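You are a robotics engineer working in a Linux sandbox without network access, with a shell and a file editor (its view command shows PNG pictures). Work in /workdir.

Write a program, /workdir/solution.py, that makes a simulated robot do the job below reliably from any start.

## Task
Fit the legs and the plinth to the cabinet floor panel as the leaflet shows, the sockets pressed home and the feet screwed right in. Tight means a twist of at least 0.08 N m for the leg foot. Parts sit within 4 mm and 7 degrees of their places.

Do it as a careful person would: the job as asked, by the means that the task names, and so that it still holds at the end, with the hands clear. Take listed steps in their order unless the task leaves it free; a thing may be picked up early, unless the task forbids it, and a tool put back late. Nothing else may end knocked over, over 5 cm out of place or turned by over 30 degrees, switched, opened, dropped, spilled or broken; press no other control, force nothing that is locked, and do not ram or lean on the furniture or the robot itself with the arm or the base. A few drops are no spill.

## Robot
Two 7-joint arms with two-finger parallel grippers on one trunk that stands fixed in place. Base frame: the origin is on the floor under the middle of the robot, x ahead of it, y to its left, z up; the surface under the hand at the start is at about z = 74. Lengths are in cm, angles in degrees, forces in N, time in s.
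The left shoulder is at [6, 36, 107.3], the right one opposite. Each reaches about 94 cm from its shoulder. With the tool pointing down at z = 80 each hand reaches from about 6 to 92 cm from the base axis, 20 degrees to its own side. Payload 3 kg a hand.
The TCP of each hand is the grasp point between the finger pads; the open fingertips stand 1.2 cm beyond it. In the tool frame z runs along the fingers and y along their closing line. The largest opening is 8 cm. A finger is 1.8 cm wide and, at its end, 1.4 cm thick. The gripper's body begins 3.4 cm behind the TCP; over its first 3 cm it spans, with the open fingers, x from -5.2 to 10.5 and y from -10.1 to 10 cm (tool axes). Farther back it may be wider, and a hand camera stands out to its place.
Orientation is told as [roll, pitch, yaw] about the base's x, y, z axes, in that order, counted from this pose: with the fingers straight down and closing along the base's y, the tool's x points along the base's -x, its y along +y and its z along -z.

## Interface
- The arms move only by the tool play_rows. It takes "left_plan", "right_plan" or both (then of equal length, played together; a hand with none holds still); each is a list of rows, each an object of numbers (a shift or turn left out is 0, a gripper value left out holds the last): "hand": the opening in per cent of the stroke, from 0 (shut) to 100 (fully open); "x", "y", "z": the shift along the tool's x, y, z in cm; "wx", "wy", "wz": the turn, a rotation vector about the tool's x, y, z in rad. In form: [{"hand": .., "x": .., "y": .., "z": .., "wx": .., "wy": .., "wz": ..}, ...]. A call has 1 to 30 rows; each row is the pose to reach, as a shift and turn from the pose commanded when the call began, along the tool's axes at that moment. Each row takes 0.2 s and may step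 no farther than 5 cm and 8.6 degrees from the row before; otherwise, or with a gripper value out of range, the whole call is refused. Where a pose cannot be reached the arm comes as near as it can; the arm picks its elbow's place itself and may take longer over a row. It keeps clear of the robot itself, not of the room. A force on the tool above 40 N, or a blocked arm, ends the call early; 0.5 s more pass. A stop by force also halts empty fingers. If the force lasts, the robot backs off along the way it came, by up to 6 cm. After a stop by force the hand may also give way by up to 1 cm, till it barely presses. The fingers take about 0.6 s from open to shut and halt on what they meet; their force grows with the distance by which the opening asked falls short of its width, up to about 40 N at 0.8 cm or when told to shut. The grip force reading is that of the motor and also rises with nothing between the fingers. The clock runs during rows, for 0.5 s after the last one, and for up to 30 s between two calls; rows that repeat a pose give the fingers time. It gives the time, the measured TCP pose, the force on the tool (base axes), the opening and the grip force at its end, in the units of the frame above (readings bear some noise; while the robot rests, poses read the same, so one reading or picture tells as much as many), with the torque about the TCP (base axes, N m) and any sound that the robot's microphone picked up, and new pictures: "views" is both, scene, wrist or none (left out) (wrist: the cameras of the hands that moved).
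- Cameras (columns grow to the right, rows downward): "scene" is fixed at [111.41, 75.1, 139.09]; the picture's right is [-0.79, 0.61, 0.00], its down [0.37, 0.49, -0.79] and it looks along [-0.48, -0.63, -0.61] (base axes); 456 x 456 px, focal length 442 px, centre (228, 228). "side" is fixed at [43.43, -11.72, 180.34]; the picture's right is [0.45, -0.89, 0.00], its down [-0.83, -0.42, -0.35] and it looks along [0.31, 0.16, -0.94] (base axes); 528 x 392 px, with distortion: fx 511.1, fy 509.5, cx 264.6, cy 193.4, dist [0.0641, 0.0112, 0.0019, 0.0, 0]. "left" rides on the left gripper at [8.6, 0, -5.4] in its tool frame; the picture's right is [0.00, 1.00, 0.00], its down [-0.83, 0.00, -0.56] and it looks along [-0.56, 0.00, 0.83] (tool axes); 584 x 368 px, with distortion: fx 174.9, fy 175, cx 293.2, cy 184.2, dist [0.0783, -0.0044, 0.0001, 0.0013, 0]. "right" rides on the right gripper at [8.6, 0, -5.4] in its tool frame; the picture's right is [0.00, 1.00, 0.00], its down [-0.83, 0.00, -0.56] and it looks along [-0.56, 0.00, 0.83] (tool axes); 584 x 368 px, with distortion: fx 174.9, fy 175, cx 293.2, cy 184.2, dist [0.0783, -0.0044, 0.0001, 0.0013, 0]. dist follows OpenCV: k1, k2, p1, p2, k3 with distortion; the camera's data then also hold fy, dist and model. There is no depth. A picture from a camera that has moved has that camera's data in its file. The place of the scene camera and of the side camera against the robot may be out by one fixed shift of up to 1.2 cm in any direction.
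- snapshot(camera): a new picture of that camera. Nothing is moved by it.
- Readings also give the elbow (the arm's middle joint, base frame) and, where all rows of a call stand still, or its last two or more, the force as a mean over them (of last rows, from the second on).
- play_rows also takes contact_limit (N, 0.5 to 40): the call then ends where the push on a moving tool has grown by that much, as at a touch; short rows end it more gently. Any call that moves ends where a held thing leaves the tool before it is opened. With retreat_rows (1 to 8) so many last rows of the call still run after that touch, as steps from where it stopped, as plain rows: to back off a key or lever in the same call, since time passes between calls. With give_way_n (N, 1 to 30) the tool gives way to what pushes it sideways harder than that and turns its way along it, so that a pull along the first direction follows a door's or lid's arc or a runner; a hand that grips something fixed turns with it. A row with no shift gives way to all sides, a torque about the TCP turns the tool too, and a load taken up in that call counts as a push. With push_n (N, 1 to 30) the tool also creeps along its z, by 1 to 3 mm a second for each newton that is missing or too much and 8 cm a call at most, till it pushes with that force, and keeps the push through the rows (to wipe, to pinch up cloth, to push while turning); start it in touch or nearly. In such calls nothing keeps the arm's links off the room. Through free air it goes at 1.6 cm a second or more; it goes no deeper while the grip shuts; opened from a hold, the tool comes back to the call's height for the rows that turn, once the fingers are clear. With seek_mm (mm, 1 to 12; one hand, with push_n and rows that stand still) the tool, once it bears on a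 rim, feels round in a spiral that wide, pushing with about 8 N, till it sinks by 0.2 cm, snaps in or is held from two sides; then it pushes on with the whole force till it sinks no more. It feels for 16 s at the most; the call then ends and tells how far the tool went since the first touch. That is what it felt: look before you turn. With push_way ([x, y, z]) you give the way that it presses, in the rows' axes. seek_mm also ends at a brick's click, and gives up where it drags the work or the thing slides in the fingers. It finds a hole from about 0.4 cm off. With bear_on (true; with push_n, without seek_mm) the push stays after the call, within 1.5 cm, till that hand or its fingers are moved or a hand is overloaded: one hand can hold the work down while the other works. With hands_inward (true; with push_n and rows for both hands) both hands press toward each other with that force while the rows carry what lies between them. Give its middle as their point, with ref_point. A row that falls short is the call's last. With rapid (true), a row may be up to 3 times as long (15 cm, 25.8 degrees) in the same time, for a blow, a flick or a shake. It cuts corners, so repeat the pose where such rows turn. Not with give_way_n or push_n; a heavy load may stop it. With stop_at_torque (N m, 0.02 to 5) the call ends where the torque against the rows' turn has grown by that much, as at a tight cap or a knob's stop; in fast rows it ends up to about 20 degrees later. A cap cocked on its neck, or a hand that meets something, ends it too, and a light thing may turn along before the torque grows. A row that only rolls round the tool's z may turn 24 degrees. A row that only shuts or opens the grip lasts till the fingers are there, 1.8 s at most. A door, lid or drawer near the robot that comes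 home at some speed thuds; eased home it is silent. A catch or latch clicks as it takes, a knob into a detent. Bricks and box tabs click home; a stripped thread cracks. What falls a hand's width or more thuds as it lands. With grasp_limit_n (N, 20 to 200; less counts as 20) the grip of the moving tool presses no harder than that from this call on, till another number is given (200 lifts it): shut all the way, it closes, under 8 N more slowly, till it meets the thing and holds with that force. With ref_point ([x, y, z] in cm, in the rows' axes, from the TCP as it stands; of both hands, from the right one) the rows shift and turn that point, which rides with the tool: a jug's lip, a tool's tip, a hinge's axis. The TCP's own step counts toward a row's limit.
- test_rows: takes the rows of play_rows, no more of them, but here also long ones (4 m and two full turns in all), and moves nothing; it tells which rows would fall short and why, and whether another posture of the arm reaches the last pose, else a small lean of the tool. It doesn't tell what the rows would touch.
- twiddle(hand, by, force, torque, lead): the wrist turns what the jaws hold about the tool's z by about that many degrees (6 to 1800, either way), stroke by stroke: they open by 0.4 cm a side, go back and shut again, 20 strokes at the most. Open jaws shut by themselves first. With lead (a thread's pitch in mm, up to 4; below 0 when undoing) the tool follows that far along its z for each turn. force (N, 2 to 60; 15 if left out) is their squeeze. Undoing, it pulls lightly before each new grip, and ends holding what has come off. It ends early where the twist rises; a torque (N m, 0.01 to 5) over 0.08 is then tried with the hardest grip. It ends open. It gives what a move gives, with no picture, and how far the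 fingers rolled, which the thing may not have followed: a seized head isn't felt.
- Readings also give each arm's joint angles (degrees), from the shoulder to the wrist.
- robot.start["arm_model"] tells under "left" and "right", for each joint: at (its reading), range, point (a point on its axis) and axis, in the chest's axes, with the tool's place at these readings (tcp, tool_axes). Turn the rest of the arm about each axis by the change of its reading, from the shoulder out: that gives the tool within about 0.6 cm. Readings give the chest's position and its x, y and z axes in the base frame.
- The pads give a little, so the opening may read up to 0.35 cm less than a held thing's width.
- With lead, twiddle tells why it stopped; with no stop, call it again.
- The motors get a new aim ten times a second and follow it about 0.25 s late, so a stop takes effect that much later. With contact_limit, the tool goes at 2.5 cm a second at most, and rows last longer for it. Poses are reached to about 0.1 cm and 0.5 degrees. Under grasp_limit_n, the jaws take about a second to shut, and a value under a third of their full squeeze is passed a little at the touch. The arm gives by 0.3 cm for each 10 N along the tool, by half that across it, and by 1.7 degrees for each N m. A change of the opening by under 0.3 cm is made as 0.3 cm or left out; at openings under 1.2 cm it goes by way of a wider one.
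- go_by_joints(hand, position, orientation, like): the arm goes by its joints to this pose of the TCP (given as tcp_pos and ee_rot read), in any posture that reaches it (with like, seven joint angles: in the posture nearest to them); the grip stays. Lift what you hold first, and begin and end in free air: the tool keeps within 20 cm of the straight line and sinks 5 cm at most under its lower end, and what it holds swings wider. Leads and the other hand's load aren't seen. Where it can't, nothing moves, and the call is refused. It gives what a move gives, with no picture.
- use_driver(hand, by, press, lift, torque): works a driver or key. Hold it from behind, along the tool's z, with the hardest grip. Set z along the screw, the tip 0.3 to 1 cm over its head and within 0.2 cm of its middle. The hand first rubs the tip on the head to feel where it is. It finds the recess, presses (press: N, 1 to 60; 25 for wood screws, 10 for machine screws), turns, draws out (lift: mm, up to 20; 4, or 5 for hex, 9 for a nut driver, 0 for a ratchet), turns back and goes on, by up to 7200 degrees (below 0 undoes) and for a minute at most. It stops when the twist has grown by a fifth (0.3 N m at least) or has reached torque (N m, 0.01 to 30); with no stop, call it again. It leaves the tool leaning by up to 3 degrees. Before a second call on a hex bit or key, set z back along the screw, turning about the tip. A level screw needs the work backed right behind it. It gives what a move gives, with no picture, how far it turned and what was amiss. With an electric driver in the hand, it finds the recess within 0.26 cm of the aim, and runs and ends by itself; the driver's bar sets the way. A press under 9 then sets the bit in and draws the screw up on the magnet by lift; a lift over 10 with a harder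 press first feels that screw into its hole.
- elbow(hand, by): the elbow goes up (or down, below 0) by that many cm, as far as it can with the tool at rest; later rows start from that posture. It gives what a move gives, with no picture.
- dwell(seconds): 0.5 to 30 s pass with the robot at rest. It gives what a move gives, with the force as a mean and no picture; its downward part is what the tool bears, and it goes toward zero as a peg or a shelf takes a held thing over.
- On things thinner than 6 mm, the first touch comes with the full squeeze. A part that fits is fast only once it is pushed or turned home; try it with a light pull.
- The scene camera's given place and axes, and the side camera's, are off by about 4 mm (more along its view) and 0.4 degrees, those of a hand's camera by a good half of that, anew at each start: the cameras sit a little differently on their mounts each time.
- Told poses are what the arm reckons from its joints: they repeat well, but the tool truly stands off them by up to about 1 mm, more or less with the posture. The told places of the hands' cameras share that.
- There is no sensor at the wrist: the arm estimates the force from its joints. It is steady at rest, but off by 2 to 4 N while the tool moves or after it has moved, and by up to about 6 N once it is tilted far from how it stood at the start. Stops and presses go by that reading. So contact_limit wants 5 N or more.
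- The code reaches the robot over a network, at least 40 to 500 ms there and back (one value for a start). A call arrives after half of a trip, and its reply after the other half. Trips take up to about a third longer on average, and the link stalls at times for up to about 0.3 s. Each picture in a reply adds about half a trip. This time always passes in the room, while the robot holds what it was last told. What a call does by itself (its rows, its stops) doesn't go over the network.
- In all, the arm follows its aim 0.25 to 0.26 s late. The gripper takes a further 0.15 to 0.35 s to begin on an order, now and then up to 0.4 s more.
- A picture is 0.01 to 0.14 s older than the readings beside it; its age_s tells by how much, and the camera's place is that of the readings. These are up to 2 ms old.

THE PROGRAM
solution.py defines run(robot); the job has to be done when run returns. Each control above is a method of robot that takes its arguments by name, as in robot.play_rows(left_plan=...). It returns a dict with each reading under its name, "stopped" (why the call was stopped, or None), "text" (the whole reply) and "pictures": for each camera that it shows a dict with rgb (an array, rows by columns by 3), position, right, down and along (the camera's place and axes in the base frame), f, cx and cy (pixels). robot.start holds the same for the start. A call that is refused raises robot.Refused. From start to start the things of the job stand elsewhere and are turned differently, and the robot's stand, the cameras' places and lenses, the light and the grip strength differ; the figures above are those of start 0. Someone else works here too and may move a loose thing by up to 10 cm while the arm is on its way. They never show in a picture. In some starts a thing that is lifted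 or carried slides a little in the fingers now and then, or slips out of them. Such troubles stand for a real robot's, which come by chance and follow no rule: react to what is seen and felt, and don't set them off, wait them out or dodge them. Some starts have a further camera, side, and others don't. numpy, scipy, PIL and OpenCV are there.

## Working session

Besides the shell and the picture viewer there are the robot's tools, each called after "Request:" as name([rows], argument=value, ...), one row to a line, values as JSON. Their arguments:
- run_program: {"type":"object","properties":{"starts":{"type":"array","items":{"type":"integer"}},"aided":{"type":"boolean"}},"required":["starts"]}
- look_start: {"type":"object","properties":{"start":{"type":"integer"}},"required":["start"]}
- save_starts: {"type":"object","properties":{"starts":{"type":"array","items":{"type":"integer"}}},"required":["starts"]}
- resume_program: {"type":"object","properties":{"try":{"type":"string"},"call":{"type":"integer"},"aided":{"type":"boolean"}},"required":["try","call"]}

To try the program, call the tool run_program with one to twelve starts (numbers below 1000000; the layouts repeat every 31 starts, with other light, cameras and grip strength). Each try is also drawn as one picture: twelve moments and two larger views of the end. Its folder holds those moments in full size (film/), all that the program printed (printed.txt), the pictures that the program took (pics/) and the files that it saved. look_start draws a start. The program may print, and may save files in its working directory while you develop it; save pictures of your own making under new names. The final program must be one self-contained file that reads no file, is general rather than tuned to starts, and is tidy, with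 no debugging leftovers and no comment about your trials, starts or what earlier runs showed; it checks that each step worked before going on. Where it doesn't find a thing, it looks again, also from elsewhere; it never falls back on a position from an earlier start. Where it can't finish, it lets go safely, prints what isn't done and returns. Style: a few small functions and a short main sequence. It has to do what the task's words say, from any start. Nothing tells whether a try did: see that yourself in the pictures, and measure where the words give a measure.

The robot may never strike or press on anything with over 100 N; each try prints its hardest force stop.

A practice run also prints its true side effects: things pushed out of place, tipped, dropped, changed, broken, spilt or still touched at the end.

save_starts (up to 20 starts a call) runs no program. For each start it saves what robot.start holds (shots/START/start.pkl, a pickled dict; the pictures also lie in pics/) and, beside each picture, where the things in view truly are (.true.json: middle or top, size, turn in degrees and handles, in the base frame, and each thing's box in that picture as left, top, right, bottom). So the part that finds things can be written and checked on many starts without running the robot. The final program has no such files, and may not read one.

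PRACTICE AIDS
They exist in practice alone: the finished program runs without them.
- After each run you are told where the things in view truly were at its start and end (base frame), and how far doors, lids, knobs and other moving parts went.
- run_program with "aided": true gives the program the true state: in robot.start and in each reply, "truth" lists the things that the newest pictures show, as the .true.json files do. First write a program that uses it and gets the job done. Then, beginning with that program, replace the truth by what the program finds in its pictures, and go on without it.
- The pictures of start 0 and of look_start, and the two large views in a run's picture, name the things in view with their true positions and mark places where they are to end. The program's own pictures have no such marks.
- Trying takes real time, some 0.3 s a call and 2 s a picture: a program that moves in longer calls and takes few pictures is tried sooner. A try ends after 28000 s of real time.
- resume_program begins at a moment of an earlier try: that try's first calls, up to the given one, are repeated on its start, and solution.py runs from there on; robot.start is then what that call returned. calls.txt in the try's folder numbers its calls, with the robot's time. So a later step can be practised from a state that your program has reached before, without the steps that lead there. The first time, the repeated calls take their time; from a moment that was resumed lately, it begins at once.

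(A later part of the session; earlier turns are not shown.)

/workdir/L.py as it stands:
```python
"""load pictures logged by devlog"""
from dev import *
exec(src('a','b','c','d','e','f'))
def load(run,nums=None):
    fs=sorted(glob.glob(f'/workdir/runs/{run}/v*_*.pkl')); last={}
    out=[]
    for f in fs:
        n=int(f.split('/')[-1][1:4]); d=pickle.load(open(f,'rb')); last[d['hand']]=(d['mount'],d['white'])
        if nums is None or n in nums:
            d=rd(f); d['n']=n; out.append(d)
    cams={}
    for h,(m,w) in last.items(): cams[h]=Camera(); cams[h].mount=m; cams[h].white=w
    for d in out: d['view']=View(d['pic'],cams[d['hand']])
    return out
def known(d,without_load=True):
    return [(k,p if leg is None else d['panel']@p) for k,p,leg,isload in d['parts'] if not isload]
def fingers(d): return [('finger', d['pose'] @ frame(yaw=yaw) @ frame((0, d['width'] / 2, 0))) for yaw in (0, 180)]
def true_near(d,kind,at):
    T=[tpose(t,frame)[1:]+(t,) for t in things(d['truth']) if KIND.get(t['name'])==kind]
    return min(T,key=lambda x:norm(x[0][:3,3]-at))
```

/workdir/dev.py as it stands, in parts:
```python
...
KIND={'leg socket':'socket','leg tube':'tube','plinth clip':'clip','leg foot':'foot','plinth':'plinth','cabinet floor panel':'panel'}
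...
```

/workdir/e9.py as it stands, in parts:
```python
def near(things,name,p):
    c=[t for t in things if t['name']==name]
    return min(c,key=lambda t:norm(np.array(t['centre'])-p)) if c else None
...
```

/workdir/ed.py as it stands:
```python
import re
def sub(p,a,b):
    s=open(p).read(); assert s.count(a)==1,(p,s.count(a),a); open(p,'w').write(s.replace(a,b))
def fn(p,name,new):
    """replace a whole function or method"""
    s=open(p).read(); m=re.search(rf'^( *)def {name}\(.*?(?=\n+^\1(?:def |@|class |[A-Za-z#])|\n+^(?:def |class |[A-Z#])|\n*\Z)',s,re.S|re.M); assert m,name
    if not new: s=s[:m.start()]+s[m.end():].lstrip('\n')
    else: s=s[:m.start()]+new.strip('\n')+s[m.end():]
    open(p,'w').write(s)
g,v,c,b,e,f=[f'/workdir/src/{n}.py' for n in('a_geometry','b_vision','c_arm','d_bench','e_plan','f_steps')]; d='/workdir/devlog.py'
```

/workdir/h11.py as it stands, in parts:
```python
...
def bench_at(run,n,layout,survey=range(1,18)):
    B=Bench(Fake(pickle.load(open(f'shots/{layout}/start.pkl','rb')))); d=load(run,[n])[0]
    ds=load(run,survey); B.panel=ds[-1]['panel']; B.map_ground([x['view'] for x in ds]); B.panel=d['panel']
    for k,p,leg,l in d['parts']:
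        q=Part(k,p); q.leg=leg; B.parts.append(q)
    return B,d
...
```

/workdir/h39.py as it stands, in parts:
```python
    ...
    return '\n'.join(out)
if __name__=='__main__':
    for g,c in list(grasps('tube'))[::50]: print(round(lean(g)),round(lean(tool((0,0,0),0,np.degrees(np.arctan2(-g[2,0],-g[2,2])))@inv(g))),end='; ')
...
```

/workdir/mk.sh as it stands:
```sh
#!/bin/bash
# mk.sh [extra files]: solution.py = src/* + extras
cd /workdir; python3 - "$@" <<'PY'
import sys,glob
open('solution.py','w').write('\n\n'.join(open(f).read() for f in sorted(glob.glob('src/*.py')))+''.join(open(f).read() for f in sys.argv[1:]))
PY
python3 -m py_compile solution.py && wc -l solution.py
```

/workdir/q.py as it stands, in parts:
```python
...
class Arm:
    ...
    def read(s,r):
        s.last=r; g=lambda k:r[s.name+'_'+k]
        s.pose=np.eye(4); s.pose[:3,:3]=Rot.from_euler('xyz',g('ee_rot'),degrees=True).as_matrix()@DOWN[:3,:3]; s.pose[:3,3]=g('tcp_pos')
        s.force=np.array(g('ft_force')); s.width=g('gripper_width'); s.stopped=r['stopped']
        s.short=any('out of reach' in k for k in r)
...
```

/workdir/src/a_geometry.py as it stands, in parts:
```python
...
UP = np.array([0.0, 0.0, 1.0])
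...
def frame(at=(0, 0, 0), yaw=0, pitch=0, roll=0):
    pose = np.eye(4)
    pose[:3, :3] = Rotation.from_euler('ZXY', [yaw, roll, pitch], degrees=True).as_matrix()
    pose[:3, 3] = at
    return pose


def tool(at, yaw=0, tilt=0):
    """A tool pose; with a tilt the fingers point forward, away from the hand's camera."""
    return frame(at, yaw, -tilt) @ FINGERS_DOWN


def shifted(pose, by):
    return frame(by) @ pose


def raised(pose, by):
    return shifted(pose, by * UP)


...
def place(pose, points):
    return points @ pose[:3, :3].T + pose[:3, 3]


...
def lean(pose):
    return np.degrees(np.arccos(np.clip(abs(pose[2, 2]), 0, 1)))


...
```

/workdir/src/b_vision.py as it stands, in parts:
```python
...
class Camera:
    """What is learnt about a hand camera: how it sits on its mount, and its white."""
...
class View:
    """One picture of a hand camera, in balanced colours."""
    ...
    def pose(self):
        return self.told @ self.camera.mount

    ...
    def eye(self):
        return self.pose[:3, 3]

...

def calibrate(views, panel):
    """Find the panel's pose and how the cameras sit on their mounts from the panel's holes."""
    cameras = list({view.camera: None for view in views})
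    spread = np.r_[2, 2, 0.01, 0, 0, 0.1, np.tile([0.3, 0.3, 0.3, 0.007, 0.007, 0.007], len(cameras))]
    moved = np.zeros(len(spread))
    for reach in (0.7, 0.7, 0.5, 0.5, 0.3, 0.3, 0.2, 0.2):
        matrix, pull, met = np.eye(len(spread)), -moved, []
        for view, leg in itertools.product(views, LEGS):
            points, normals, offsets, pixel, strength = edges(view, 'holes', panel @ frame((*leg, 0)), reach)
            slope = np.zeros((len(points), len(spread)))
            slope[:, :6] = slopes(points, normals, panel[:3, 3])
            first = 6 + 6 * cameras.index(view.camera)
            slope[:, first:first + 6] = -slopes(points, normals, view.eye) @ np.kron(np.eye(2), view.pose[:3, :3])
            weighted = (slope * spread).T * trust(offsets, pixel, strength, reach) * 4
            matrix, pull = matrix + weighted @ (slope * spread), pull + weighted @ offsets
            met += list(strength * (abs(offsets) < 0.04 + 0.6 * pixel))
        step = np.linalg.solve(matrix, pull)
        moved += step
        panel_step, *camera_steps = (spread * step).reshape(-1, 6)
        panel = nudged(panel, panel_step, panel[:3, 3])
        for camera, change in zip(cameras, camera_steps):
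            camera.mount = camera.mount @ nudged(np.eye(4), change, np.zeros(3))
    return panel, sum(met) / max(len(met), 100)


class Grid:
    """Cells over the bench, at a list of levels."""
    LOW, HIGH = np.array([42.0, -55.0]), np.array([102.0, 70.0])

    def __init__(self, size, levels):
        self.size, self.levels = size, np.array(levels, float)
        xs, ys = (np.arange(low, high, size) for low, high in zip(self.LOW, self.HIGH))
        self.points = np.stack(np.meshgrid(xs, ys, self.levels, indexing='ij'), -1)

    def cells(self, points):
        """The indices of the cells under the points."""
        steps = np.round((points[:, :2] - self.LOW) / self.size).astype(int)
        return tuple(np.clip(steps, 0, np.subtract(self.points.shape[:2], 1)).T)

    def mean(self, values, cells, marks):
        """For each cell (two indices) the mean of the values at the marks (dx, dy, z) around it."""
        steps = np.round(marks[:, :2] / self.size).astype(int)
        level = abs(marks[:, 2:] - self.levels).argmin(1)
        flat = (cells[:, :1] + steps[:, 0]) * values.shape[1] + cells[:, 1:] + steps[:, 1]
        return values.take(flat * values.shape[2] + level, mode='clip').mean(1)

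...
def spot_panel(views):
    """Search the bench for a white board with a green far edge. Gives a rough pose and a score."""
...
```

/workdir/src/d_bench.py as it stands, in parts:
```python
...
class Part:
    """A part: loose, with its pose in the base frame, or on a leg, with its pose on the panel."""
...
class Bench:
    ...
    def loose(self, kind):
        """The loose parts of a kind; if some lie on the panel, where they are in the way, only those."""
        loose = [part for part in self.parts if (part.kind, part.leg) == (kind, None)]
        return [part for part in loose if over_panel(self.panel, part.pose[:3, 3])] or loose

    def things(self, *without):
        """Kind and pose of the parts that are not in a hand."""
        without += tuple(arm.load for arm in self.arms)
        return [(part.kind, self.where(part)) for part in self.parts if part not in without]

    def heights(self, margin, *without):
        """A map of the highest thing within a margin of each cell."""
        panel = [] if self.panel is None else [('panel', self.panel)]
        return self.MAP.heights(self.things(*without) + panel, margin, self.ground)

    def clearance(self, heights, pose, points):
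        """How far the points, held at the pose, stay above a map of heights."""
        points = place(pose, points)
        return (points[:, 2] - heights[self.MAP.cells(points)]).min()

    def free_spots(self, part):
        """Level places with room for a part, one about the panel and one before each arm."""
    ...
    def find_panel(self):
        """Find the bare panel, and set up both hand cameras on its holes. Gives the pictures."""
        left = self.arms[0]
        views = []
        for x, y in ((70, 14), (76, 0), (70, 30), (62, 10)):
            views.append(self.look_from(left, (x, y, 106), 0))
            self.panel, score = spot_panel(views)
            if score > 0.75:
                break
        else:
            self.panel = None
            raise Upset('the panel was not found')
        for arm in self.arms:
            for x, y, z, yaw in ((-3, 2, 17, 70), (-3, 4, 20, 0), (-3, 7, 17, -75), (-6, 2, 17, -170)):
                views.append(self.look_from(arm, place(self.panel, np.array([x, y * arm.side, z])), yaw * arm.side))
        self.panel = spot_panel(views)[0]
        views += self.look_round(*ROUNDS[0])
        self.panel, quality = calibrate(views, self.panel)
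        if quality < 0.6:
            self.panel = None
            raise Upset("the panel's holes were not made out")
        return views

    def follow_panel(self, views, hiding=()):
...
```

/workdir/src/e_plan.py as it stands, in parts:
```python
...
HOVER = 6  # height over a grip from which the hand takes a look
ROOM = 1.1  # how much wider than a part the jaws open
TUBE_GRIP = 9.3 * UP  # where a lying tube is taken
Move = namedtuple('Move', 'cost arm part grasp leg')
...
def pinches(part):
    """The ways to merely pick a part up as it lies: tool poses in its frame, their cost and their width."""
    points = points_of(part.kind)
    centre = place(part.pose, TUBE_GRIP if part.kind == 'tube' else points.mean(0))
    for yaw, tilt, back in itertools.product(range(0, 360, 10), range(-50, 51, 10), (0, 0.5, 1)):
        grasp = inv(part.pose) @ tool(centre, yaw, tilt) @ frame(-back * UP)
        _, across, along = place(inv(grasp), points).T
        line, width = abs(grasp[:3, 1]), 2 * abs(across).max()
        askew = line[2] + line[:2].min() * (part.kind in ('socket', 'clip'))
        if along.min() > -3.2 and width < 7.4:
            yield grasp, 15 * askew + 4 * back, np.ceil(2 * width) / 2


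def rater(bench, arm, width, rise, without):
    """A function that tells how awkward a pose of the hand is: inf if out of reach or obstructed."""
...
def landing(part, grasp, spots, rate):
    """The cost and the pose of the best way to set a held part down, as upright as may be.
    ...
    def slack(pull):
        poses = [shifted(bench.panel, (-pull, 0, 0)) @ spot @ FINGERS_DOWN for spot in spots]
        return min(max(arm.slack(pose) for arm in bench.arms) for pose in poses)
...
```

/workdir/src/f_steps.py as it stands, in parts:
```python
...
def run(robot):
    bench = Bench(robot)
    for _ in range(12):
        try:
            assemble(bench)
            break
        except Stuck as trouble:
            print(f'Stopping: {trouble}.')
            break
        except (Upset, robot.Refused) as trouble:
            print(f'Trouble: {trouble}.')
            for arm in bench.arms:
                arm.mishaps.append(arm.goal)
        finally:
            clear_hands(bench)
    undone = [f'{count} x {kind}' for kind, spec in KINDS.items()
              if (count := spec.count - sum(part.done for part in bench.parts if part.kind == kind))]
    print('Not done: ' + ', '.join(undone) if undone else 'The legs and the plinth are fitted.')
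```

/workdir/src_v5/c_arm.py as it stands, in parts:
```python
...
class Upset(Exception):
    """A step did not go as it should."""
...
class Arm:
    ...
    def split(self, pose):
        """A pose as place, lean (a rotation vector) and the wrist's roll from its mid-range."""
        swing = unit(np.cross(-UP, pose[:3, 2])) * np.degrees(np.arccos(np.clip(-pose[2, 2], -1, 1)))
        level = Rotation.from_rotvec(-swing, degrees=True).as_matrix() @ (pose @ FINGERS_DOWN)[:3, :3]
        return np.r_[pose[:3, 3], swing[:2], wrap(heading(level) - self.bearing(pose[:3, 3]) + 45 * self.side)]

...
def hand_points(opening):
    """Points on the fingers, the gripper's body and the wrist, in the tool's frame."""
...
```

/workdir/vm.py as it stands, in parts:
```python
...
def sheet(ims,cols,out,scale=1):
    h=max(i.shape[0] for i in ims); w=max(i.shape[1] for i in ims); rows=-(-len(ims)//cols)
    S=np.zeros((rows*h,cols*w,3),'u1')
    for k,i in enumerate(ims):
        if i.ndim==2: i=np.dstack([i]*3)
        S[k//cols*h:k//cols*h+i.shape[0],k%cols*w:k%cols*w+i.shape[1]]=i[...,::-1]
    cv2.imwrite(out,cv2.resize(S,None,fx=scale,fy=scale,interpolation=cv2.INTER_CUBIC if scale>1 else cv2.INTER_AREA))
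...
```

View /workdir/o.png

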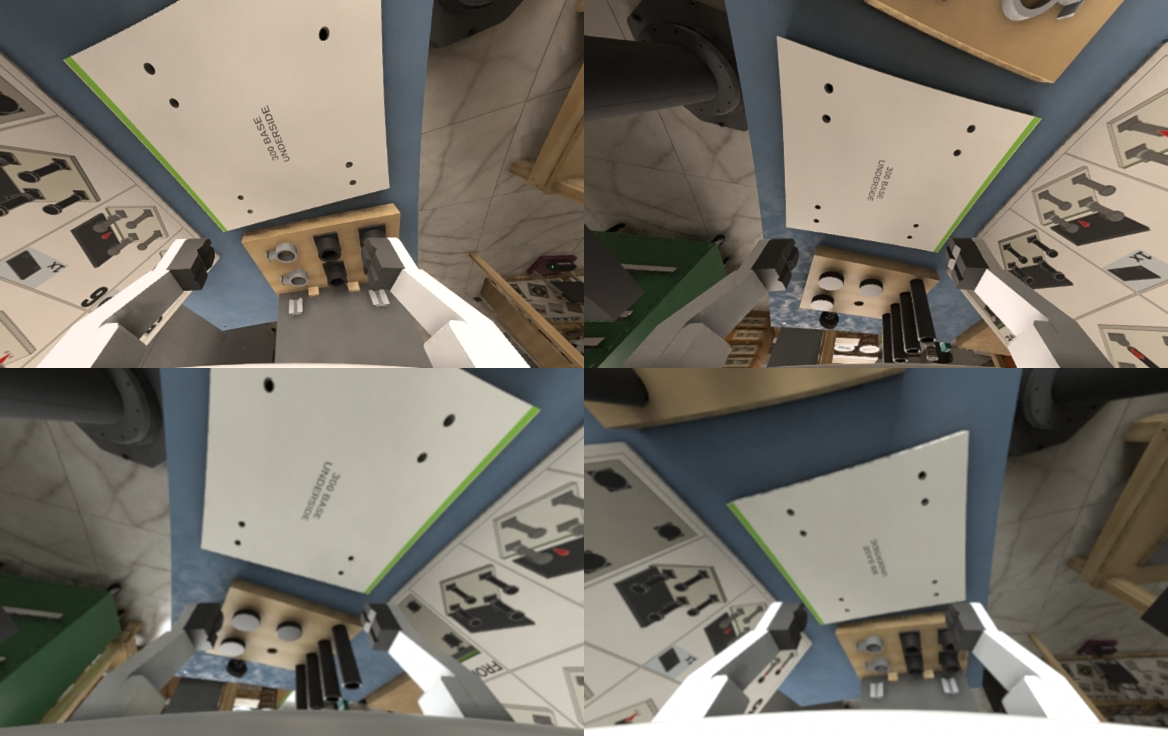

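```bash
cd /workdir && cat > h41.py <<'E'
from L import *
import multiprocessing as mp
S=open('src/b_vision.py').read(); S=S[S.index('def calibrate'):S.index('class Grid')]
F={}
for k,r in {'now':'(0.7, 0.7, 0.5, 0.5, 0.3, 0.3, 0.2, 0.2)','wide':'(1.4, 1.4, 1, 1, 0.7, 0.7, 0.5, 0.5, 0.3, 0.3, 0.2, 0.2)','long':'(1, 1, 1, 0.7, 0.7, 0.7, 0.7, 0.5, 0.5, 0.3, 0.3, 0.2, 0.2)'}.items():
    exec(S.replace('(0.7, 0.7, 0.5, 0.5, 0.3, 0.3, 0.2, 0.2)',r)); F[k]=calibrate
def job(run):
    ds=[rd(f) for f in sorted(glob.glob(f'runs/{run}/v0[01]*_*.pkl'))[:17]]; cams={h:Camera() for h in('left','right')}
    V=[View(d['pic'],cams[d['hand']]) for d in ds]; T=[t for t in things(ds[3]['truth']) if KIND.get(t['name'])=='panel'][0]
    p0,s=spot_panel(V[:9]); out=[norm((p0[:3,3]-T['centre'])[:2])]; rng=np.random.default_rng(1)
    for off in (np.zeros(3),np.array([.5,-.6,0])):
      for k,f in F.items():
        for c in cams.values(): c.mount=np.eye(4)
        out.append(f(V,shifted(p0,off))[1])
    return out+[max(norm(c.mount[:3,3]) for c in cams.values())]
if __name__=='__main__':
    runs=[r[5:] for r in sorted(glob.glob('runs/02[4-9]*')+glob.glob('runs/03*'))]
    with mp.Pool(2) as p: a=np.array(p.map(job,runs))
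    print(len(a),'rough err, now wide long, now wide long (shifted), mount'); print(np.percentile(a,[0,5,25,50,95,100],axis=0))
E
time python3 h41.py
```

```text
multiprocessing.pool.RemoteTraceback: 
"""
Traceback (most recent call last):
  File "/workdir/h41.py", line 9, in job
    V=[View(d['pic'],cams[d['hand']]) for d in ds]; T=[t for t in things(ds[3]['truth']) if KIND.get(t['name'])=='panel'][0]
                                                                         ~~^^^
IndexError: list index out of range
"""

The above exception was the direct cause of the following exception:

Traceback (most recent call last):
  File "/workdir/h41.py", line 18, in <module>
    with mp.Pool(2) as p: a=np.array(p.map(job,runs))
                                     ~~~~~^^^^^^^^^^
IndexError: list index out of range

real	0m54.865s
user	1m40.912s
sys	0m3.819s
```

```bash
cd /workdir && sed -i "s/glob.glob('runs\/03\*'))\]/glob.glob('runs\/03*')) if glob.glob(r+'\/v017_*')]/" h41.py && time python3 h41.py
```

```text
36 rough err, now wide long, now wide long (shifted), mount
[[0.   0.47 0.87 0.86 0.1  0.21 0.23 0.11]
 [0.13 0.88 0.9  0.9  0.87 0.88 0.88 0.2 ]
 [0.22 0.96 0.96 0.96 0.96 0.96 0.96 0.29]
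 [0.4  0.99 0.99 0.98 0.99 0.99 0.98 0.42]
 [0.74 1.   1.   1.   1.   1.   1.   0.76]
 [1.39 1.   1.   1.   1.   1.   1.   0.84]]
real	1m8.207s
user	1m53.617s
sys	0m4.224s
```

```bash
cd /workdir && python3 - <<'E'
from ed import *
sub(v,"(0.7, 0.7, 0.5, 0.5, 0.3, 0.3, 0.2, 0.2):","(1.4, 1.4, 1, 1, 0.7, 0.7, 0.5, 0.5, 0.3, 0.3, 0.2, 0.2):")
sub(v,"""    cameras = list({view.camera: None for view in views})
""","""    cameras = list({view.camera: None for view in views})
    for camera in cameras:
        camera.mount = np.eye(4)
""")
sub(b,"""        self.panel, quality = calibrate(views, self.panel)
        if quality < 0.6:
            self.panel = None
            raise Upset("the panel's holes were not made out")
        return views
""","""        rough, self.panel = self.panel, None
        for x, y in ((0, 0), (0, 1.3), (0, -1.3), (1.3, 0), (-1.3, 0)):
            panel, quality = calibrate(views, shifted(rough, (x, y, 0)))
            if quality > 0.7:
                self.panel = panel
                return views
        raise Upset("the panel's holes were not made out")
""")
E
cat > h42.py <<'E'
from h11 import *
ims=[]
for run,n in (('030_start17',None),('030_start2',None)):
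    fs=sorted(glob.glob(f'runs/{run}/v*_*.pkl')); n=len(fs)-25
    log=open(f'runs/{run}/log.txt').read(); print([l[:330] for l in log.split('\n') if ' search ' in l][-1])
    B,d=bench_at(run,len(fs),int(run.split('start')[1])%31,range(len(fs)-16,len(fs)+1) if 0 else (range(18,35) if run.endswith('t2') else range(1,18)))
    q=[p for p in B.parts if p.kind=='tube' and p.leg is None]
    if not q: B.parts.append(Part('tube',true_near(d,'tube',np.array([89,-5,75]) if run.endswith('t2') else np.array([75,-21,78]))[0]))
    q=[p for p in B.parts if p.kind=='tube' and p.leg is None][0]; print(q.pose[:3,3],q.pose[:3,2])
    H=B.heights(0); im=np.dstack([np.clip((H-73)*25,0,255)]*3); im[...,2]=B.table*200; ims.append(np.ascontiguousarray(im.astype('u1')[::-1,::-1]))
    arm=B.arms[1]; near=B.heights(.3,q); P=list(pinches(q))
    print(len(P),sorted([(round(B.clearance(near,q.pose@g,hand_points(w+ROOM)),1),round(arm.slack(q.pose@g),1),round(lean(q.pose@g)),round(c,1)) for g,c,w in P if arm.slack(q.pose@g)>0],reverse=True)[:8])
sheet(ims,2,'o.png',1.4)
E
python3 h42.py | sed 's/np.float64//g'
```

```text
1374s #612 search v182 missing 0 foot[ 75.3 -26.4  76.1] foot[ 75.9 -16.4  76.1] foot[ 66.9 -15.9  76.1] foot[ 64.9 -33.8  75.7] plinth[73.4 46.3 83.6] clip[81.6 40.3 77.1] clip[82.8 31.4 77.1] tube[ 75.1 -20.9  78. ]L92
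[ 69.36 -21.84  78.15] [ 0.99  0.16 -0.03]
120 [((-0.2), (6.0), 0, (6.8)), ((-0.2), (6.0), 0, (6.8)), ((-0.2), (6.0), 0, (6.4)), ((-0.2), (6.0), 0, (6.4)), ((-0.2), (6.0), 0, (4.2)), ((-0.2), (6.0), 0, (4.2)), ((-0.2), (2.4), 10, (6.4)), ((-0.2), (2.4), 10, (6.4))]
1456s #676 search v201 missing 0 foot[ 66.7 -25.4  76.1] foot[ 76.4 -16.2  76.1] plinth[71.9 48.4 83.6] foot[ 67.5 -15.4  76.1] foot[ 69.6 -35.7  75.9]L55 clip[78.1 31.8 77.1] clip[78.7 40.8 77.1] tube[89.9 -4.6 75.5]L90
[ 88.16 -10.11  75.49] [ 0.3   0.95 -0.  ]
126 []
```

View /workdir/o.png

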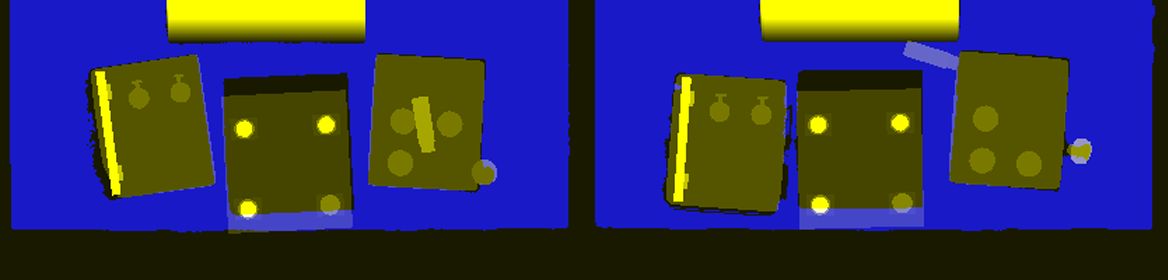

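```bash
cd /workdir && python3 - <<'E'
from ed import *
sub(e,"""    centre = place(part.pose, TUBE_GRIP if part.kind == 'tube' else points.mean(0))
    for yaw, tilt, back in itertools.product(range(0, 360, 10), range(-50, 51, 10), (0, 0.5, 1)):
        grasp = inv(part.pose) @ tool(centre, yaw, tilt) @ frame(-back * UP)""","""    spots = [TUBE_GRIP, 6 * UP, 2.5 * UP] if part.kind == 'tube' else [points.mean(0)]
    for spot, yaw, tilt, back in itertools.product(spots, range(0, 360, 10), range(-50, 51, 10), (0, 0.5, 1)):
        grasp = inv(part.pose) @ tool(place(part.pose, spot), yaw, tilt) @ frame(-back * UP)""")
sub(e,"        if along.min() > -3.2 and width < 7.4:","        if along.min() > -3.2 and width < (4.6 if part.kind == 'tube' else 7.4):")
sub(e,"# where a lying tube is taken","# where a lying tube is taken to stand it up")
E
cat >> h42.py <<'E'
    
E
sed -i 's/^    print(len(P),sorted.*/    t0=time.time()\n    for _ in range(3):\n        try: a,pt,g,w,pose=turning_move(B,"tube"); print(a.name,g[:3,3],lean(q.pose@g),w,pose[:3,3],lean(pose),time.time()-t0); q.pose=pose\n        except Upset: print("none"); break\n        if lean(pose)<20: break/' h42.py; python3 h42.py | grep -v search | sed 's/np.float64//g'; python3 h39.py | cut -c1-140
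```

```text
[ 69.36 -21.84  78.15] [ 0.99  0.16 -0.03]
none
[ 88.16 -10.11  75.49] [ 0.3   0.95 -0.  ]
none
36 0; 12 0; 12 0; 36 0; at[ 84. -31.  78.] dir-94 | r pick 10 land 2 over 90 y-37 | r pick 40 land 50 over 4 y10 | direct 0.0 pick 4 seat 0 
at[ 70. -38.  76.] dir-89 | r pick 50 land 40 over 1 y10 | direct 0.0 pick 1 seat 0 1s
at[ 57. -33.  79.] dir-11 | r pick 40 land 50 over 1 y10 | direct 0.0 pick 1 seat 0 2s
at[76. 13. 77.] dir-139 NONE 0s
at[ 86. -42.  76.] dir-170 | r pick 40 land 50 over 0 y-42 | direct 0.0 pick 0 seat 0 1s
at[ 71. -36.  76.] dir-129 | r pick 0 land 0 over 90 y-37 | r pick 50 land 40 over 1 y10 | direct 0.0 pick 1 seat 0 2s
at[51.  5. 80.] dir-29 | l pick 40 land 50 over 1 y59 | direct 0.3 pick 1 seat 0 3s
at[ 75. -36.  76.] dir-63 | r pick 0 land 0 over 90 y-37 | r pick 40 land 50 over 3 y10 | direct 0.0 pick 3 seat 0 3s
at[ 83. -29.  76.] dir-144 | r pick 0 land 0 over 90 y-29 | r pick 40 land 50 over 4 y17 | direct 0.0 pick 4 seat 0 4s
at[ 72. -14.  79.] dir-27 | r pick 10 land 10 over 90 y-30 | r pick 40 land 50 over 3 y16 | direct 0.6 pick 9 seat 12 3s
at[ 57. -37.  76.] dir73 | r pick 0 land 0 over 90 y-30 | r pick 40 land 50 over 3 y16 | direct 0.6 pick 9 seat 12 4s
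at[73. 28. 77.] dir-139 NONE 1s
at[ 81. -14.  79.] dir-172 | l pick 40 land 50 over 2 y16 | direct 0.2 pick 2 seat 0 2s
at[ 56. -33.  76.] dir14 | r pick 0 land 0 over 90 y-30 | r pick 40 land 50 over 4 y16 | direct 0.5 pick 8 seat 12 4s
at[71. -3. 79.] dir-37 | r pick 0 land 0 over 90 y-30 | r pick 40 land 50 over 3 y16 | direct 0.6 pick 9 seat 12 4s
at[ 56. -32.  76.] dir-60 | r pick 40 land 50 over 0 y16 | direct 0.0 pick 0 seat 0 2s
```

```bash
cd /workdir && cat > h43.py <<'E'
from h11 import *
run='030_start17'; fs=glob.glob(f'runs/{run}/v*_*.pkl'); B,d=bench_at(run,len(fs),17); q=B.loose('tube')[0]; arm=B.arms[1]
P=list(pinches(q)); R=[(rater(B,arm,w,HOVER,[q])(q.pose@g),g,w) for g,c,w in P]; print(len(P),sum(r[0]<np.inf for r in R))
sp=B.free_spots(q); print(sp)
for c,g,w in sorted(R,key=lambda r:r[0])[:3]:
    print(c,g[:3,3],w,landing(q,g,sp,rater(B,arm,w,HOVER,[q]))[0])
r=rater(B,arm,4.5,HOVER,[q]); near=B.heights(.3,q)
for yaw in range(0,360,30):
    p=tool(sp[2]+(0,0,1.6)+3.5*frame(yaw=yaw)[:3,0],yaw,-42); print(yaw,round(r(p),1),round(B.clearance(near,p,hand_points(5.6)),1),round(arm.slack(raised(p,6)),1),round(arm.split(p)[5]))
E
python3 h43.py
```

```text
112 0
[array([66.3,  8.3, 75.8]), array([62.1, 58.4, 74. ]), array([ 60.9, -43.9,  74. ])]
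inf [0.  0.  9.3] 3.5 5.390218814869855
inf [-0.33 -0.01  9.67] 3.5 5.390234342967854
inf [-0.67 -0.02 10.05] 3.5 5.421370993880716
0 inf 0.0 5.6 -37
30 inf -2.9 8.8 -9
60 inf -2.9 15.5 20
90 inf -2.9 24.0 50
120 inf -2.9 31.9 80
150 10.5 0.1 36.0 112
180 11.0 0.1 36.4 144
210 inf 0.1 34.4 176
240 10.8 0.1 27.9 -153
270 9.7 0.1 19.3 -123
300 9.5 0.1 11.5 -94
330 4.4 0.1 6.6 -66
```

```bash
cd /workdir && cat >> h43.py <<'E'
print([(p.kind,p.pose[:3,3]) for p in B.parts if p.leg is None])
for g,c,w in P:
    p=q.pose@g
    if lean(p)<1:
        pts=place(p,hand_points(w+ROOM)); cl=pts[:,2]-near[B.MAP.cells(pts)]; print(g[:3,3],w,round(cl.min(),2),pts[cl.argmin()],round(arm.split(p)[5]))
E
python3 h43.py | tail -n +18 | cut -c1-400 | head -30
```

```text
[('foot', array([ 75.28, -26.44,  74.38])), ('foot', array([ 75.89, -16.45,  74.38])), ('foot', array([ 66.9 , -15.87,  74.38])), ('foot', array([ 64.91, -33.82,  74.  ])), ('plinth', array([73.34, 46.72, 76.37])), ('clip', array([80.76, 40.16, 76.39])), ('clip', array([82.01, 31.27, 76.4 ])), ('tube', array([ 69.36, -21.84,  78.15]))]
[0.  0.  9.3] 3.5 -1.22 [ 78.78 -16.57  76.66] -47
[-0.5  -0.03  9.28] 3.5 -0.72 [ 78.78 -16.57  77.16] -47
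[-1.   -0.06  9.27] 3.5 -0.22 [ 78.78 -16.57  77.66] -47
[0.  0.  9.3] 3.5 -1.22 [ 77.25 -18.26  76.66] 133
[-0.5  -0.03  9.28] 3.5 -0.72 [ 77.25 -18.26  77.16] 133
[-1.   -0.06  9.27] 3.5 -0.22 [ 77.25 -18.26  77.66] 133
[0. 0. 6.] 3.5 -1.12 [ 76.81 -24.38  76.76] -47
[-0.5  -0.03  5.98] 3.5 -0.62 [ 76.81 -24.38  77.26] -47
[-1.   -0.06  5.97] 3.5 -0.12 [ 76.81 -24.38  77.76] -47
[0. 0. 6.] 3.5 -1.12 [ 74.92 -24.    76.76] 133
[-0.5  -0.03  5.98] 3.5 -0.62 [ 74.92 -24.    77.26] 133
[-1.   -0.06  5.97] 3.5 -0.12 [ 74.92 -24.    77.76] 133
[0.  0.  2.5] 3.5 -1.01 [ 73.36 -24.93  76.87] -47
[-0.5  -0.03  2.48] 3.5 -0.51 [ 73.36 -24.93  77.37] -47
[-1.   -0.06  2.47] 3.5 -0.01 [ 73.36 -24.93  77.87] -47
[0.  0.  2.5] 3.5 -1.01 [ 72.47 -25.09  76.87] 133
[-0.5  -0.03  2.48] 3.5 -0.51 [ 72.47 -25.09  77.37] 133
[-1.   -0.06  2.47] 3.5 -0.01 [ 72.47 -25.09  77.87] 133
```

```bash
cd /workdir && python3 - <<'E'
from ed import *
sub(e,"[TUBE_GRIP, 6 * UP, 2.5 * UP]","[TUBE_GRIP, 6 * UP, 3 * UP, UP]")
sub(f,"except (Upset, robot.Refused) as trouble:","except (Upset, ValueError, robot.Refused) as trouble:")
E
python3 h42.py | grep -v search | sed 's/np.float64//g'; ./mk.sh devlog.py
```

```text
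[ 69.36 -21.84  78.15] [ 0.99  0.16 -0.03]
right [-0.99 -0.05  1.14] 10.000000000000012 (0.5, (4.0)) [ 55.9  -40.91  75.6 ] 90.0 0.6318426132202148
right [0.  0.  9.3] 39.999999999999986 (0.5, (3.5)) [ 60.9  -43.81  73.97] 0.9093805251835023 2.724701404571533
[ 88.16 -10.11  75.49] [ 0.3   0.95 -0.  ]
none
1553 solution.py
```

Request:
run_program(starts=[374,377,381,386,389,395], aided=true)

```text
start 374: the program ran to its end; ended at 1305 s after 490 calls; force stops 0; side effects: none; picture: runs/031_start374/film.png
truly, at the start (base frame, cm): cabinet floor panel middle [72.1, 10.7, 74.9], turned -90.0 degrees; leg tube middle [86.2, -12.9, 80.2], turned -95.0 degrees; leg tube middle [85.7, -18.9, 80.2], turned -95.0 degrees; leg tube middle [85.2, -24.9, 80.2], turned -95.0 degrees; leg tube middle [84.7, -30.9, 80.2], turned -95.0 degrees; plinth clip middle [78.7, 41.0, 77.1], turned -94.0 degrees; plinth clip middle [78.1, 32.0, 77.1], turned -94.0 degrees; plinth middle [71.9, 48.6, 83.6], turned -4.0 degrees; leg socket middle [61.9, 42.2, 77.1], turned -94.0 degrees; leg foot middle [67.4, -15.5, 76.1], turned -95.0 degrees; leg socket middle [61.2, 33.2, 77.1], turned -94.0 degrees; leg foot middle [66.6, -25.4, 76.1], turned -95.0 degrees; leg socket middle [69.9, 41.6, 77.1], turned -94.0 degrees; leg foot middle [76.4, -16.2, 76.1], turned -95.0 degrees; leg socket middle [69.2, 32.6, 77.1], turned -94.0 degrees; leg foot middle [69.5, -35.7, 75.8], turned -169.0 degrees
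truly, at the end (base frame, cm): cabinet floor panel middle [68.0, 11.3, 74.9], turned -89.0 degrees; leg tube middle [58.4, 2.3, 82.0], turned -92.0 degrees; leg tube middle [58.2, 19.9, 82.0], turned -89.0 degrees; leg tube middle [75.6, 2.6, 82.0], turned -89.0 degrees; leg tube middle [75.3, 20.2, 82.0], turned -89.0 degrees; plinth clip middle [76.1, 20.2, 79.1], turned -88.0 degrees; plinth clip middle [76.4, 2.6, 79.1], turned -88.0 degrees; plinth middle [79.7, 11.6, 83.0], turned -89.0 degrees; leg socket middle [75.4, 20.2, 76.6], turned 91.0 degrees; leg foot middle [75.3, 20.2, 87.4], turned -64.0 degrees; leg socket middle [58.4, 2.3, 76.6], turned -89.0 degrees; leg foot middle [58.2, 19.9, 87.4], turned -64.0 degrees; leg socket middle [75.6, 2.6, 76.6], turned 91.0 degrees; leg foot middle [75.6, 2.6, 87.4], turned -80.0 degrees; leg socket middle [58.2, 19.9, 76.6], turned -89.0 degrees; leg foot middle [58.4, 2.3, 87.4], turned 166.0 degrees
The legs and the plinth are fitted.

start 377: the program ran to its end; ended at 1319 s after 499 calls; force stops 0; side effects: none; picture: runs/031_start377/film.png
truly, at the start (base frame, cm): cabinet floor panel middle [72.5, 13.9, 74.9], turned -93.0 degrees; leg tube middle [84.6, -6.0, 80.2], turned -91.0 degrees; leg tube middle [84.4, -12.0, 80.2], turned -91.0 degrees; leg tube middle [84.3, -18.0, 80.2], turned -91.0 degrees; leg tube middle [84.1, -24.0, 80.2], turned -91.0 degrees; plinth clip middle [81.0, 44.7, 77.1], turned -96.0 degrees; plinth clip middle [80.0, 35.7, 77.1], turned -96.0 degrees; plinth middle [74.5, 52.5, 83.6], turned -6.0 degrees; leg socket middle [64.3, 46.6, 77.1], turned -96.0 degrees; leg foot middle [66.0, -9.6, 76.1], turned -91.0 degrees; leg socket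 middle [63.2, 37.6, 77.1], turned -96.0 degrees; leg foot middle [65.7, -19.6, 76.1], turned -91.0 degrees; leg socket middle [72.2, 45.7, 77.1], turned -96.0 degrees; leg foot middle [75.0, -9.8, 76.1], turned -91.0 degrees; leg socket middle [71.2, 36.7, 77.1], turned -96.0 degrees; leg foot middle [70.3, -29.5, 75.7], turned 2.0 degrees
truly, at the end (base frame, cm): cabinet floor panel middle [68.9, 14.4, 74.9], turned -92.0 degrees; leg tube middle [58.9, 6.0, 82.0], turned -95.0 degrees; leg tube middle [59.6, 23.5, 82.0], turned -95.0 degrees; leg tube middle [76.1, 5.3, 82.0], turned -94.0 degrees; leg tube middle [76.7, 22.9, 82.0], turned -95.0 degrees; plinth clip middle [77.6, 22.9, 79.1], turned -91.0 degrees; plinth clip middle [76.9, 5.3, 79.1], turned -90.0 degrees; plinth middle [80.7, 14.0, 83.0], turned -92.0 degrees; leg socket middle [76.7, 22.9, 76.5], turned 88.0 degrees; leg foot middle [76.7, 22.9, 87.4], turned -79.0 degrees; leg socket middle [58.9, 6.0, 76.6], turned -92.0 degrees; leg foot middle [59.6, 23.5, 87.4], turned -69.0 degrees; leg socket middle [76.1, 5.3, 76.5], turned 88.0 degrees; leg foot middle [76.1, 5.3, 87.4], turned -82.0 degrees; leg socket middle [59.6, 23.5, 76.5], turned -92.0 degrees; leg foot middle [58.9, 6.0, 87.4], turned 38.0 degrees
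Trouble: a foot is not where it was.
The legs and the plinth are fitted.

start 381: the program ran to its end; ended at 1224 s after 462 calls; force stops 0; side effects: none; picture: runs/031_start381/film.png
truly, at the start (base frame, cm): cabinet floor panel middle [73.8, 7.3, 74.9], turned -94.0 degrees; leg tube middle [84.5, -12.9, 80.2], turned -95.0 degrees; leg tube middle [84.0, -18.9, 80.2], turned -95.0 degrees; leg tube middle [83.5, -24.9, 80.2], turned -95.0 degrees; leg tube middle [83.0, -30.8, 80.2], turned -95.0 degrees; plinth clip middle [77.3, 37.1, 77.1], turned -95.0 degrees; plinth clip middle [76.5, 28.1, 77.1], turned -95.0 degrees; plinth middle [70.5, 44.8, 83.6], turned -5.0 degrees; leg socket middle [60.5, 38.5, 77.1], turned -95.0 degrees; leg foot middle [65.7, -15.3, 76.1], turned -95.0 degrees; leg socket middle [59.7, 29.5, 77.1], turned -95.0 degrees; leg foot middle [64.9, -25.3, 76.1], turned -95.0 degrees; leg socket middle [68.4, 37.8, 77.1], turned -95.0 degrees; leg foot middle [74.7, -16.1, 76.1], turned -95.0 degrees; leg socket middle [67.7, 28.9, 77.1], turned -95.0 degrees; leg foot middle [63.5, -33.5, 75.8], turned 78.0 degrees
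truly, at the end (base frame, cm): cabinet floor panel middle [67.6, 7.8, 74.9], turned -95.0 degrees; leg tube middle [57.1, -0.1, 82.0], turned -98.0 degrees; leg tube middle [58.7, 17.4, 82.0], turned -97.0 degrees; leg tube middle [75.9, 15.9, 82.0], turned -97.0 degrees; leg tube middle [74.2, -1.6, 82.0], turned -95.0 degrees; plinth clip middle [76.7, 15.8, 79.1], turned -94.0 degrees; plinth clip middle [75.0, -1.7, 79.1], turned -95.0 degrees; plinth middle [79.3, 6.9, 83.0], turned -96.0 degrees; leg socket middle [75.9, 15.9, 76.5], turned 85.0 degrees; leg foot middle [75.9, 15.9, 87.4], turned -74.0 degrees; leg socket middle [57.1, -0.1, 76.6], turned -95.0 degrees; leg foot middle [58.7, 17.4, 87.4], turned -87.0 degrees; leg socket middle [74.2, -1.7, 76.5], turned 85.0 degrees; leg foot middle [74.2, -1.6, 87.4], turned -86.0 degrees; leg socket middle [58.8, 17.4, 76.6], turned -95.0 degrees; leg foot middle [57.2, -0.1, 87.4], turned 26.0 degrees
The legs and the plinth are fitted.

start 386: the program ran to its end; ended at 1273 s after 446 calls; force stops 0; side effects: none; picture: runs/031_start386/film.png
truly, at the start (base frame, cm): cabinet floor panel middle [69.4, 8.0, 74.9], turned -93.0 degrees; leg tube middle [84.9, -11.5, 80.2], turned -91.0 degrees; leg tube middle [84.8, -17.5, 80.2], turned -91.0 degrees; leg tube middle [84.7, -23.5, 80.2], turned -91.0 degrees; leg tube middle [84.6, -29.5, 80.2], turned -91.0 degrees; plinth clip middle [82.6, 39.1, 77.1], turned -92.0 degrees; plinth clip middle [82.3, 30.1, 77.1], turned -92.0 degrees; plinth middle [75.4, 46.4, 83.6], turned -2.0 degrees; leg socket middle [65.7, 39.6, 77.1], turned -92.0 degrees; leg foot middle [66.3, -15.2, 76.1], turned -91.0 degrees; leg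 socket middle [65.5, 30.6, 77.1], turned -92.0 degrees; leg foot middle [66.2, -25.2, 76.1], turned -91.0 degrees; leg socket middle [73.7, 39.4, 77.1], turned -92.0 degrees; leg foot middle [75.3, -15.4, 76.1], turned -91.0 degrees; leg socket middle [73.5, 30.4, 77.1], turned -92.0 degrees; leg foot middle [75.6, -34.0, 75.8], turned -176.0 degrees
truly, at the end (base frame, cm): cabinet floor panel middle [67.2, 8.8, 74.9], turned -94.0 degrees; leg tube middle [56.8, 0.7, 82.0], turned -97.0 degrees; leg tube middle [58.2, 18.3, 82.0], turned -97.0 degrees; leg tube middle [74.0, -0.6, 82.0], turned -96.0 degrees; leg tube middle [75.3, 16.9, 82.0], turned -96.0 degrees; plinth clip middle [76.1, 16.9, 79.1], turned -94.0 degrees; plinth clip middle [74.8, -0.6, 79.1], turned -94.0 degrees; plinth middle [79.0, 7.8, 83.0], turned -94.0 degrees; leg socket middle [75.3, 16.9, 76.5], turned 86.0 degrees; leg foot middle [75.3, 16.9, 87.4], turned -68.0 degrees; leg socket middle [56.8, 0.7, 76.6], turned -94.0 degrees; leg foot middle [58.2, 18.3, 87.4], turned -68.0 degrees; leg socket middle [74.0, -0.6, 76.6], turned 86.0 degrees; leg foot middle [74.0, -0.6, 87.4], turned -76.0 degrees; leg socket middle [58.2, 18.3, 76.6], turned -94.0 degrees; leg foot middle [56.8, 0.7, 87.4], turned 126.0 degrees
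The legs and the plinth are fitted.

start 389: the program ran to its end; ended at 1285 s after 478 calls; force stops 0; side effects: none; picture: runs/031_start389/film.png
truly, at the start (base frame, cm): cabinet floor panel middle [71.2, 8.1, 74.9], turned -88.0 degrees; leg tube middle [85.6, -13.1, 80.2], turned -94.0 degrees; leg tube middle [85.2, -19.0, 80.2], turned -94.0 degrees; leg tube middle [84.8, -25.0, 80.2], turned -94.0 degrees; leg tube middle [84.4, -31.0, 80.2], turned -94.0 degrees; plinth clip middle [81.8, 40.3, 77.1], turned -82.0 degrees; plinth clip middle [83.0, 31.4, 77.1], turned -82.0 degrees; plinth middle [73.5, 46.3, 83.6], turned 8.0 degrees; leg socket middle [65.1, 38.0, 77.1], turned -82.0 degrees; leg foot middle [66.8, -15.9, 76.1], turned -94.0 degrees; leg socket middle [66.3, 29.1, 77.1], turned -82.0 degrees; leg foot middle [64.8, -33.7, 75.8], turned 8.0 degrees; leg socket middle [73.0, 39.1, 77.1], turned -82.0 degrees; leg foot middle [75.8, -16.4, 76.1], turned -94.0 degrees; leg socket middle [74.2, 30.2, 77.1], turned -82.0 degrees; leg foot middle [75.2, -26.4, 76.1], turned -94.0 degrees
truly, at the end (base frame, cm): cabinet floor panel middle [66.5, 8.0, 74.9], turned -85.0 degrees; leg tube middle [57.6, -1.6, 82.0], turned -87.0 degrees; leg tube middle [56.0, 15.9, 82.0], turned -87.0 degrees; leg tube middle [74.7, -0.1, 82.0], turned -87.0 degrees; leg tube middle [73.2, 17.5, 82.0], turned -85.0 degrees; plinth clip middle [74.1, 17.5, 79.1], turned -86.0 degrees; plinth clip middle [75.6, 0.0, 79.1], turned -85.0 degrees; plinth middle [78.4, 9.1, 83.0], turned -85.0 degrees; leg socket middle [74.7, -0.1, 76.5], turned 95.0 degrees; leg foot middle [73.2, 17.5, 87.4], turned -57.0 degrees; leg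 socket middle [57.6, -1.6, 76.6], turned -85.0 degrees; leg foot middle [57.6, -1.6, 87.4], turned -50.0 degrees; leg socket middle [73.2, 17.5, 76.5], turned 95.0 degrees; leg foot middle [74.7, -0.1, 87.4], turned -89.0 degrees; leg socket middle [56.0, 15.9, 76.6], turned -85.0 degrees; leg foot middle [56.0, 15.9, 87.4], turned -61.0 degrees
The legs and the plinth are fitted.

start 395: the program ran to its end; ended at 1565 s after 561 calls; force stops 0; side effects: none; picture: runs/031_start395/film.png
truly, at the start (base frame, cm): cabinet floor panel middle [73.8, 8.2, 74.9], turned -90.0 degrees; leg tube middle [84.3, -13.7, 80.2], turned -96.0 degrees; leg tube middle [83.6, -19.7, 80.2], turned -96.0 degrees; leg tube middle [83.0, -25.6, 80.2], turned -96.0 degrees; leg tube middle [82.3, -31.6, 80.2], turned -96.0 degrees; plinth clip middle [81.2, 37.6, 77.1], turned -98.0 degrees; plinth clip middle [79.9, 28.7, 77.1], turned -98.0 degrees; plinth middle [74.9, 45.7, 83.6], turned -8.0 degrees; leg socket middle [64.5, 40.0, 77.1], turned -98.0 degrees; leg foot middle [65.5, -15.6, 76.1], turned -96.0 degrees; leg socket middle [63.2, 31.1, 77.1], turned -98.0 degrees; leg foot middle [64.2, -35.1, 75.8], turned -58.0 degrees; leg socket middle [72.4, 38.9, 77.1], turned -98.0 degrees; leg foot middle [74.4, -16.6, 76.1], turned -96.0 degrees; leg socket middle [71.1, 30.0, 77.1], turned -98.0 degrees; leg foot middle [73.3, -26.5, 76.1], turned -96.0 degrees
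truly, at the end (base frame, cm): cabinet floor panel middle [67.7, 8.6, 74.9], turned -90.0 degrees; leg tube middle [58.0, -0.3, 82.0], turned -92.0 degrees; leg tube middle [58.0, 17.3, 82.0], turned -92.0 degrees; leg tube middle [75.1, 17.4, 82.0], turned -90.0 degrees; leg tube middle [75.2, -0.2, 82.0], turned -90.0 degrees; plinth clip middle [75.9, 17.4, 79.1], turned -91.0 degrees; plinth clip middle [76.0, -0.2, 79.1], turned -90.0 degrees; plinth middle [79.4, 8.4, 83.0], turned -90.0 degrees; leg socket middle [75.2, -0.2, 76.6], turned 90.0 degrees; leg foot middle [75.1, 17.4, 87.4], turned -68.0 degrees; leg socket middle [58.0, -0.3, 76.6], turned -90.0 degrees; leg foot middle [58.1, -0.3, 87.4], turned -125.0 degrees; leg socket middle [75.2, 17.4, 76.5], turned 90.0 degrees; leg foot middle [75.1, -0.2, 87.4], turned -85.0 degrees; leg socket middle [58.0, 17.3, 76.6], turned -90.0 degrees; leg foot middle [58.0, 17.3, 87.4], turned -54.0 degrees
Trouble: the left hand did not get there: stopped in row 5 (left hand): the held thing left the tool.
Trouble: the left hand did not get there: stopped in row 7 (left hand): the held thing left the tool.
The legs and the plinth are fitted.
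```

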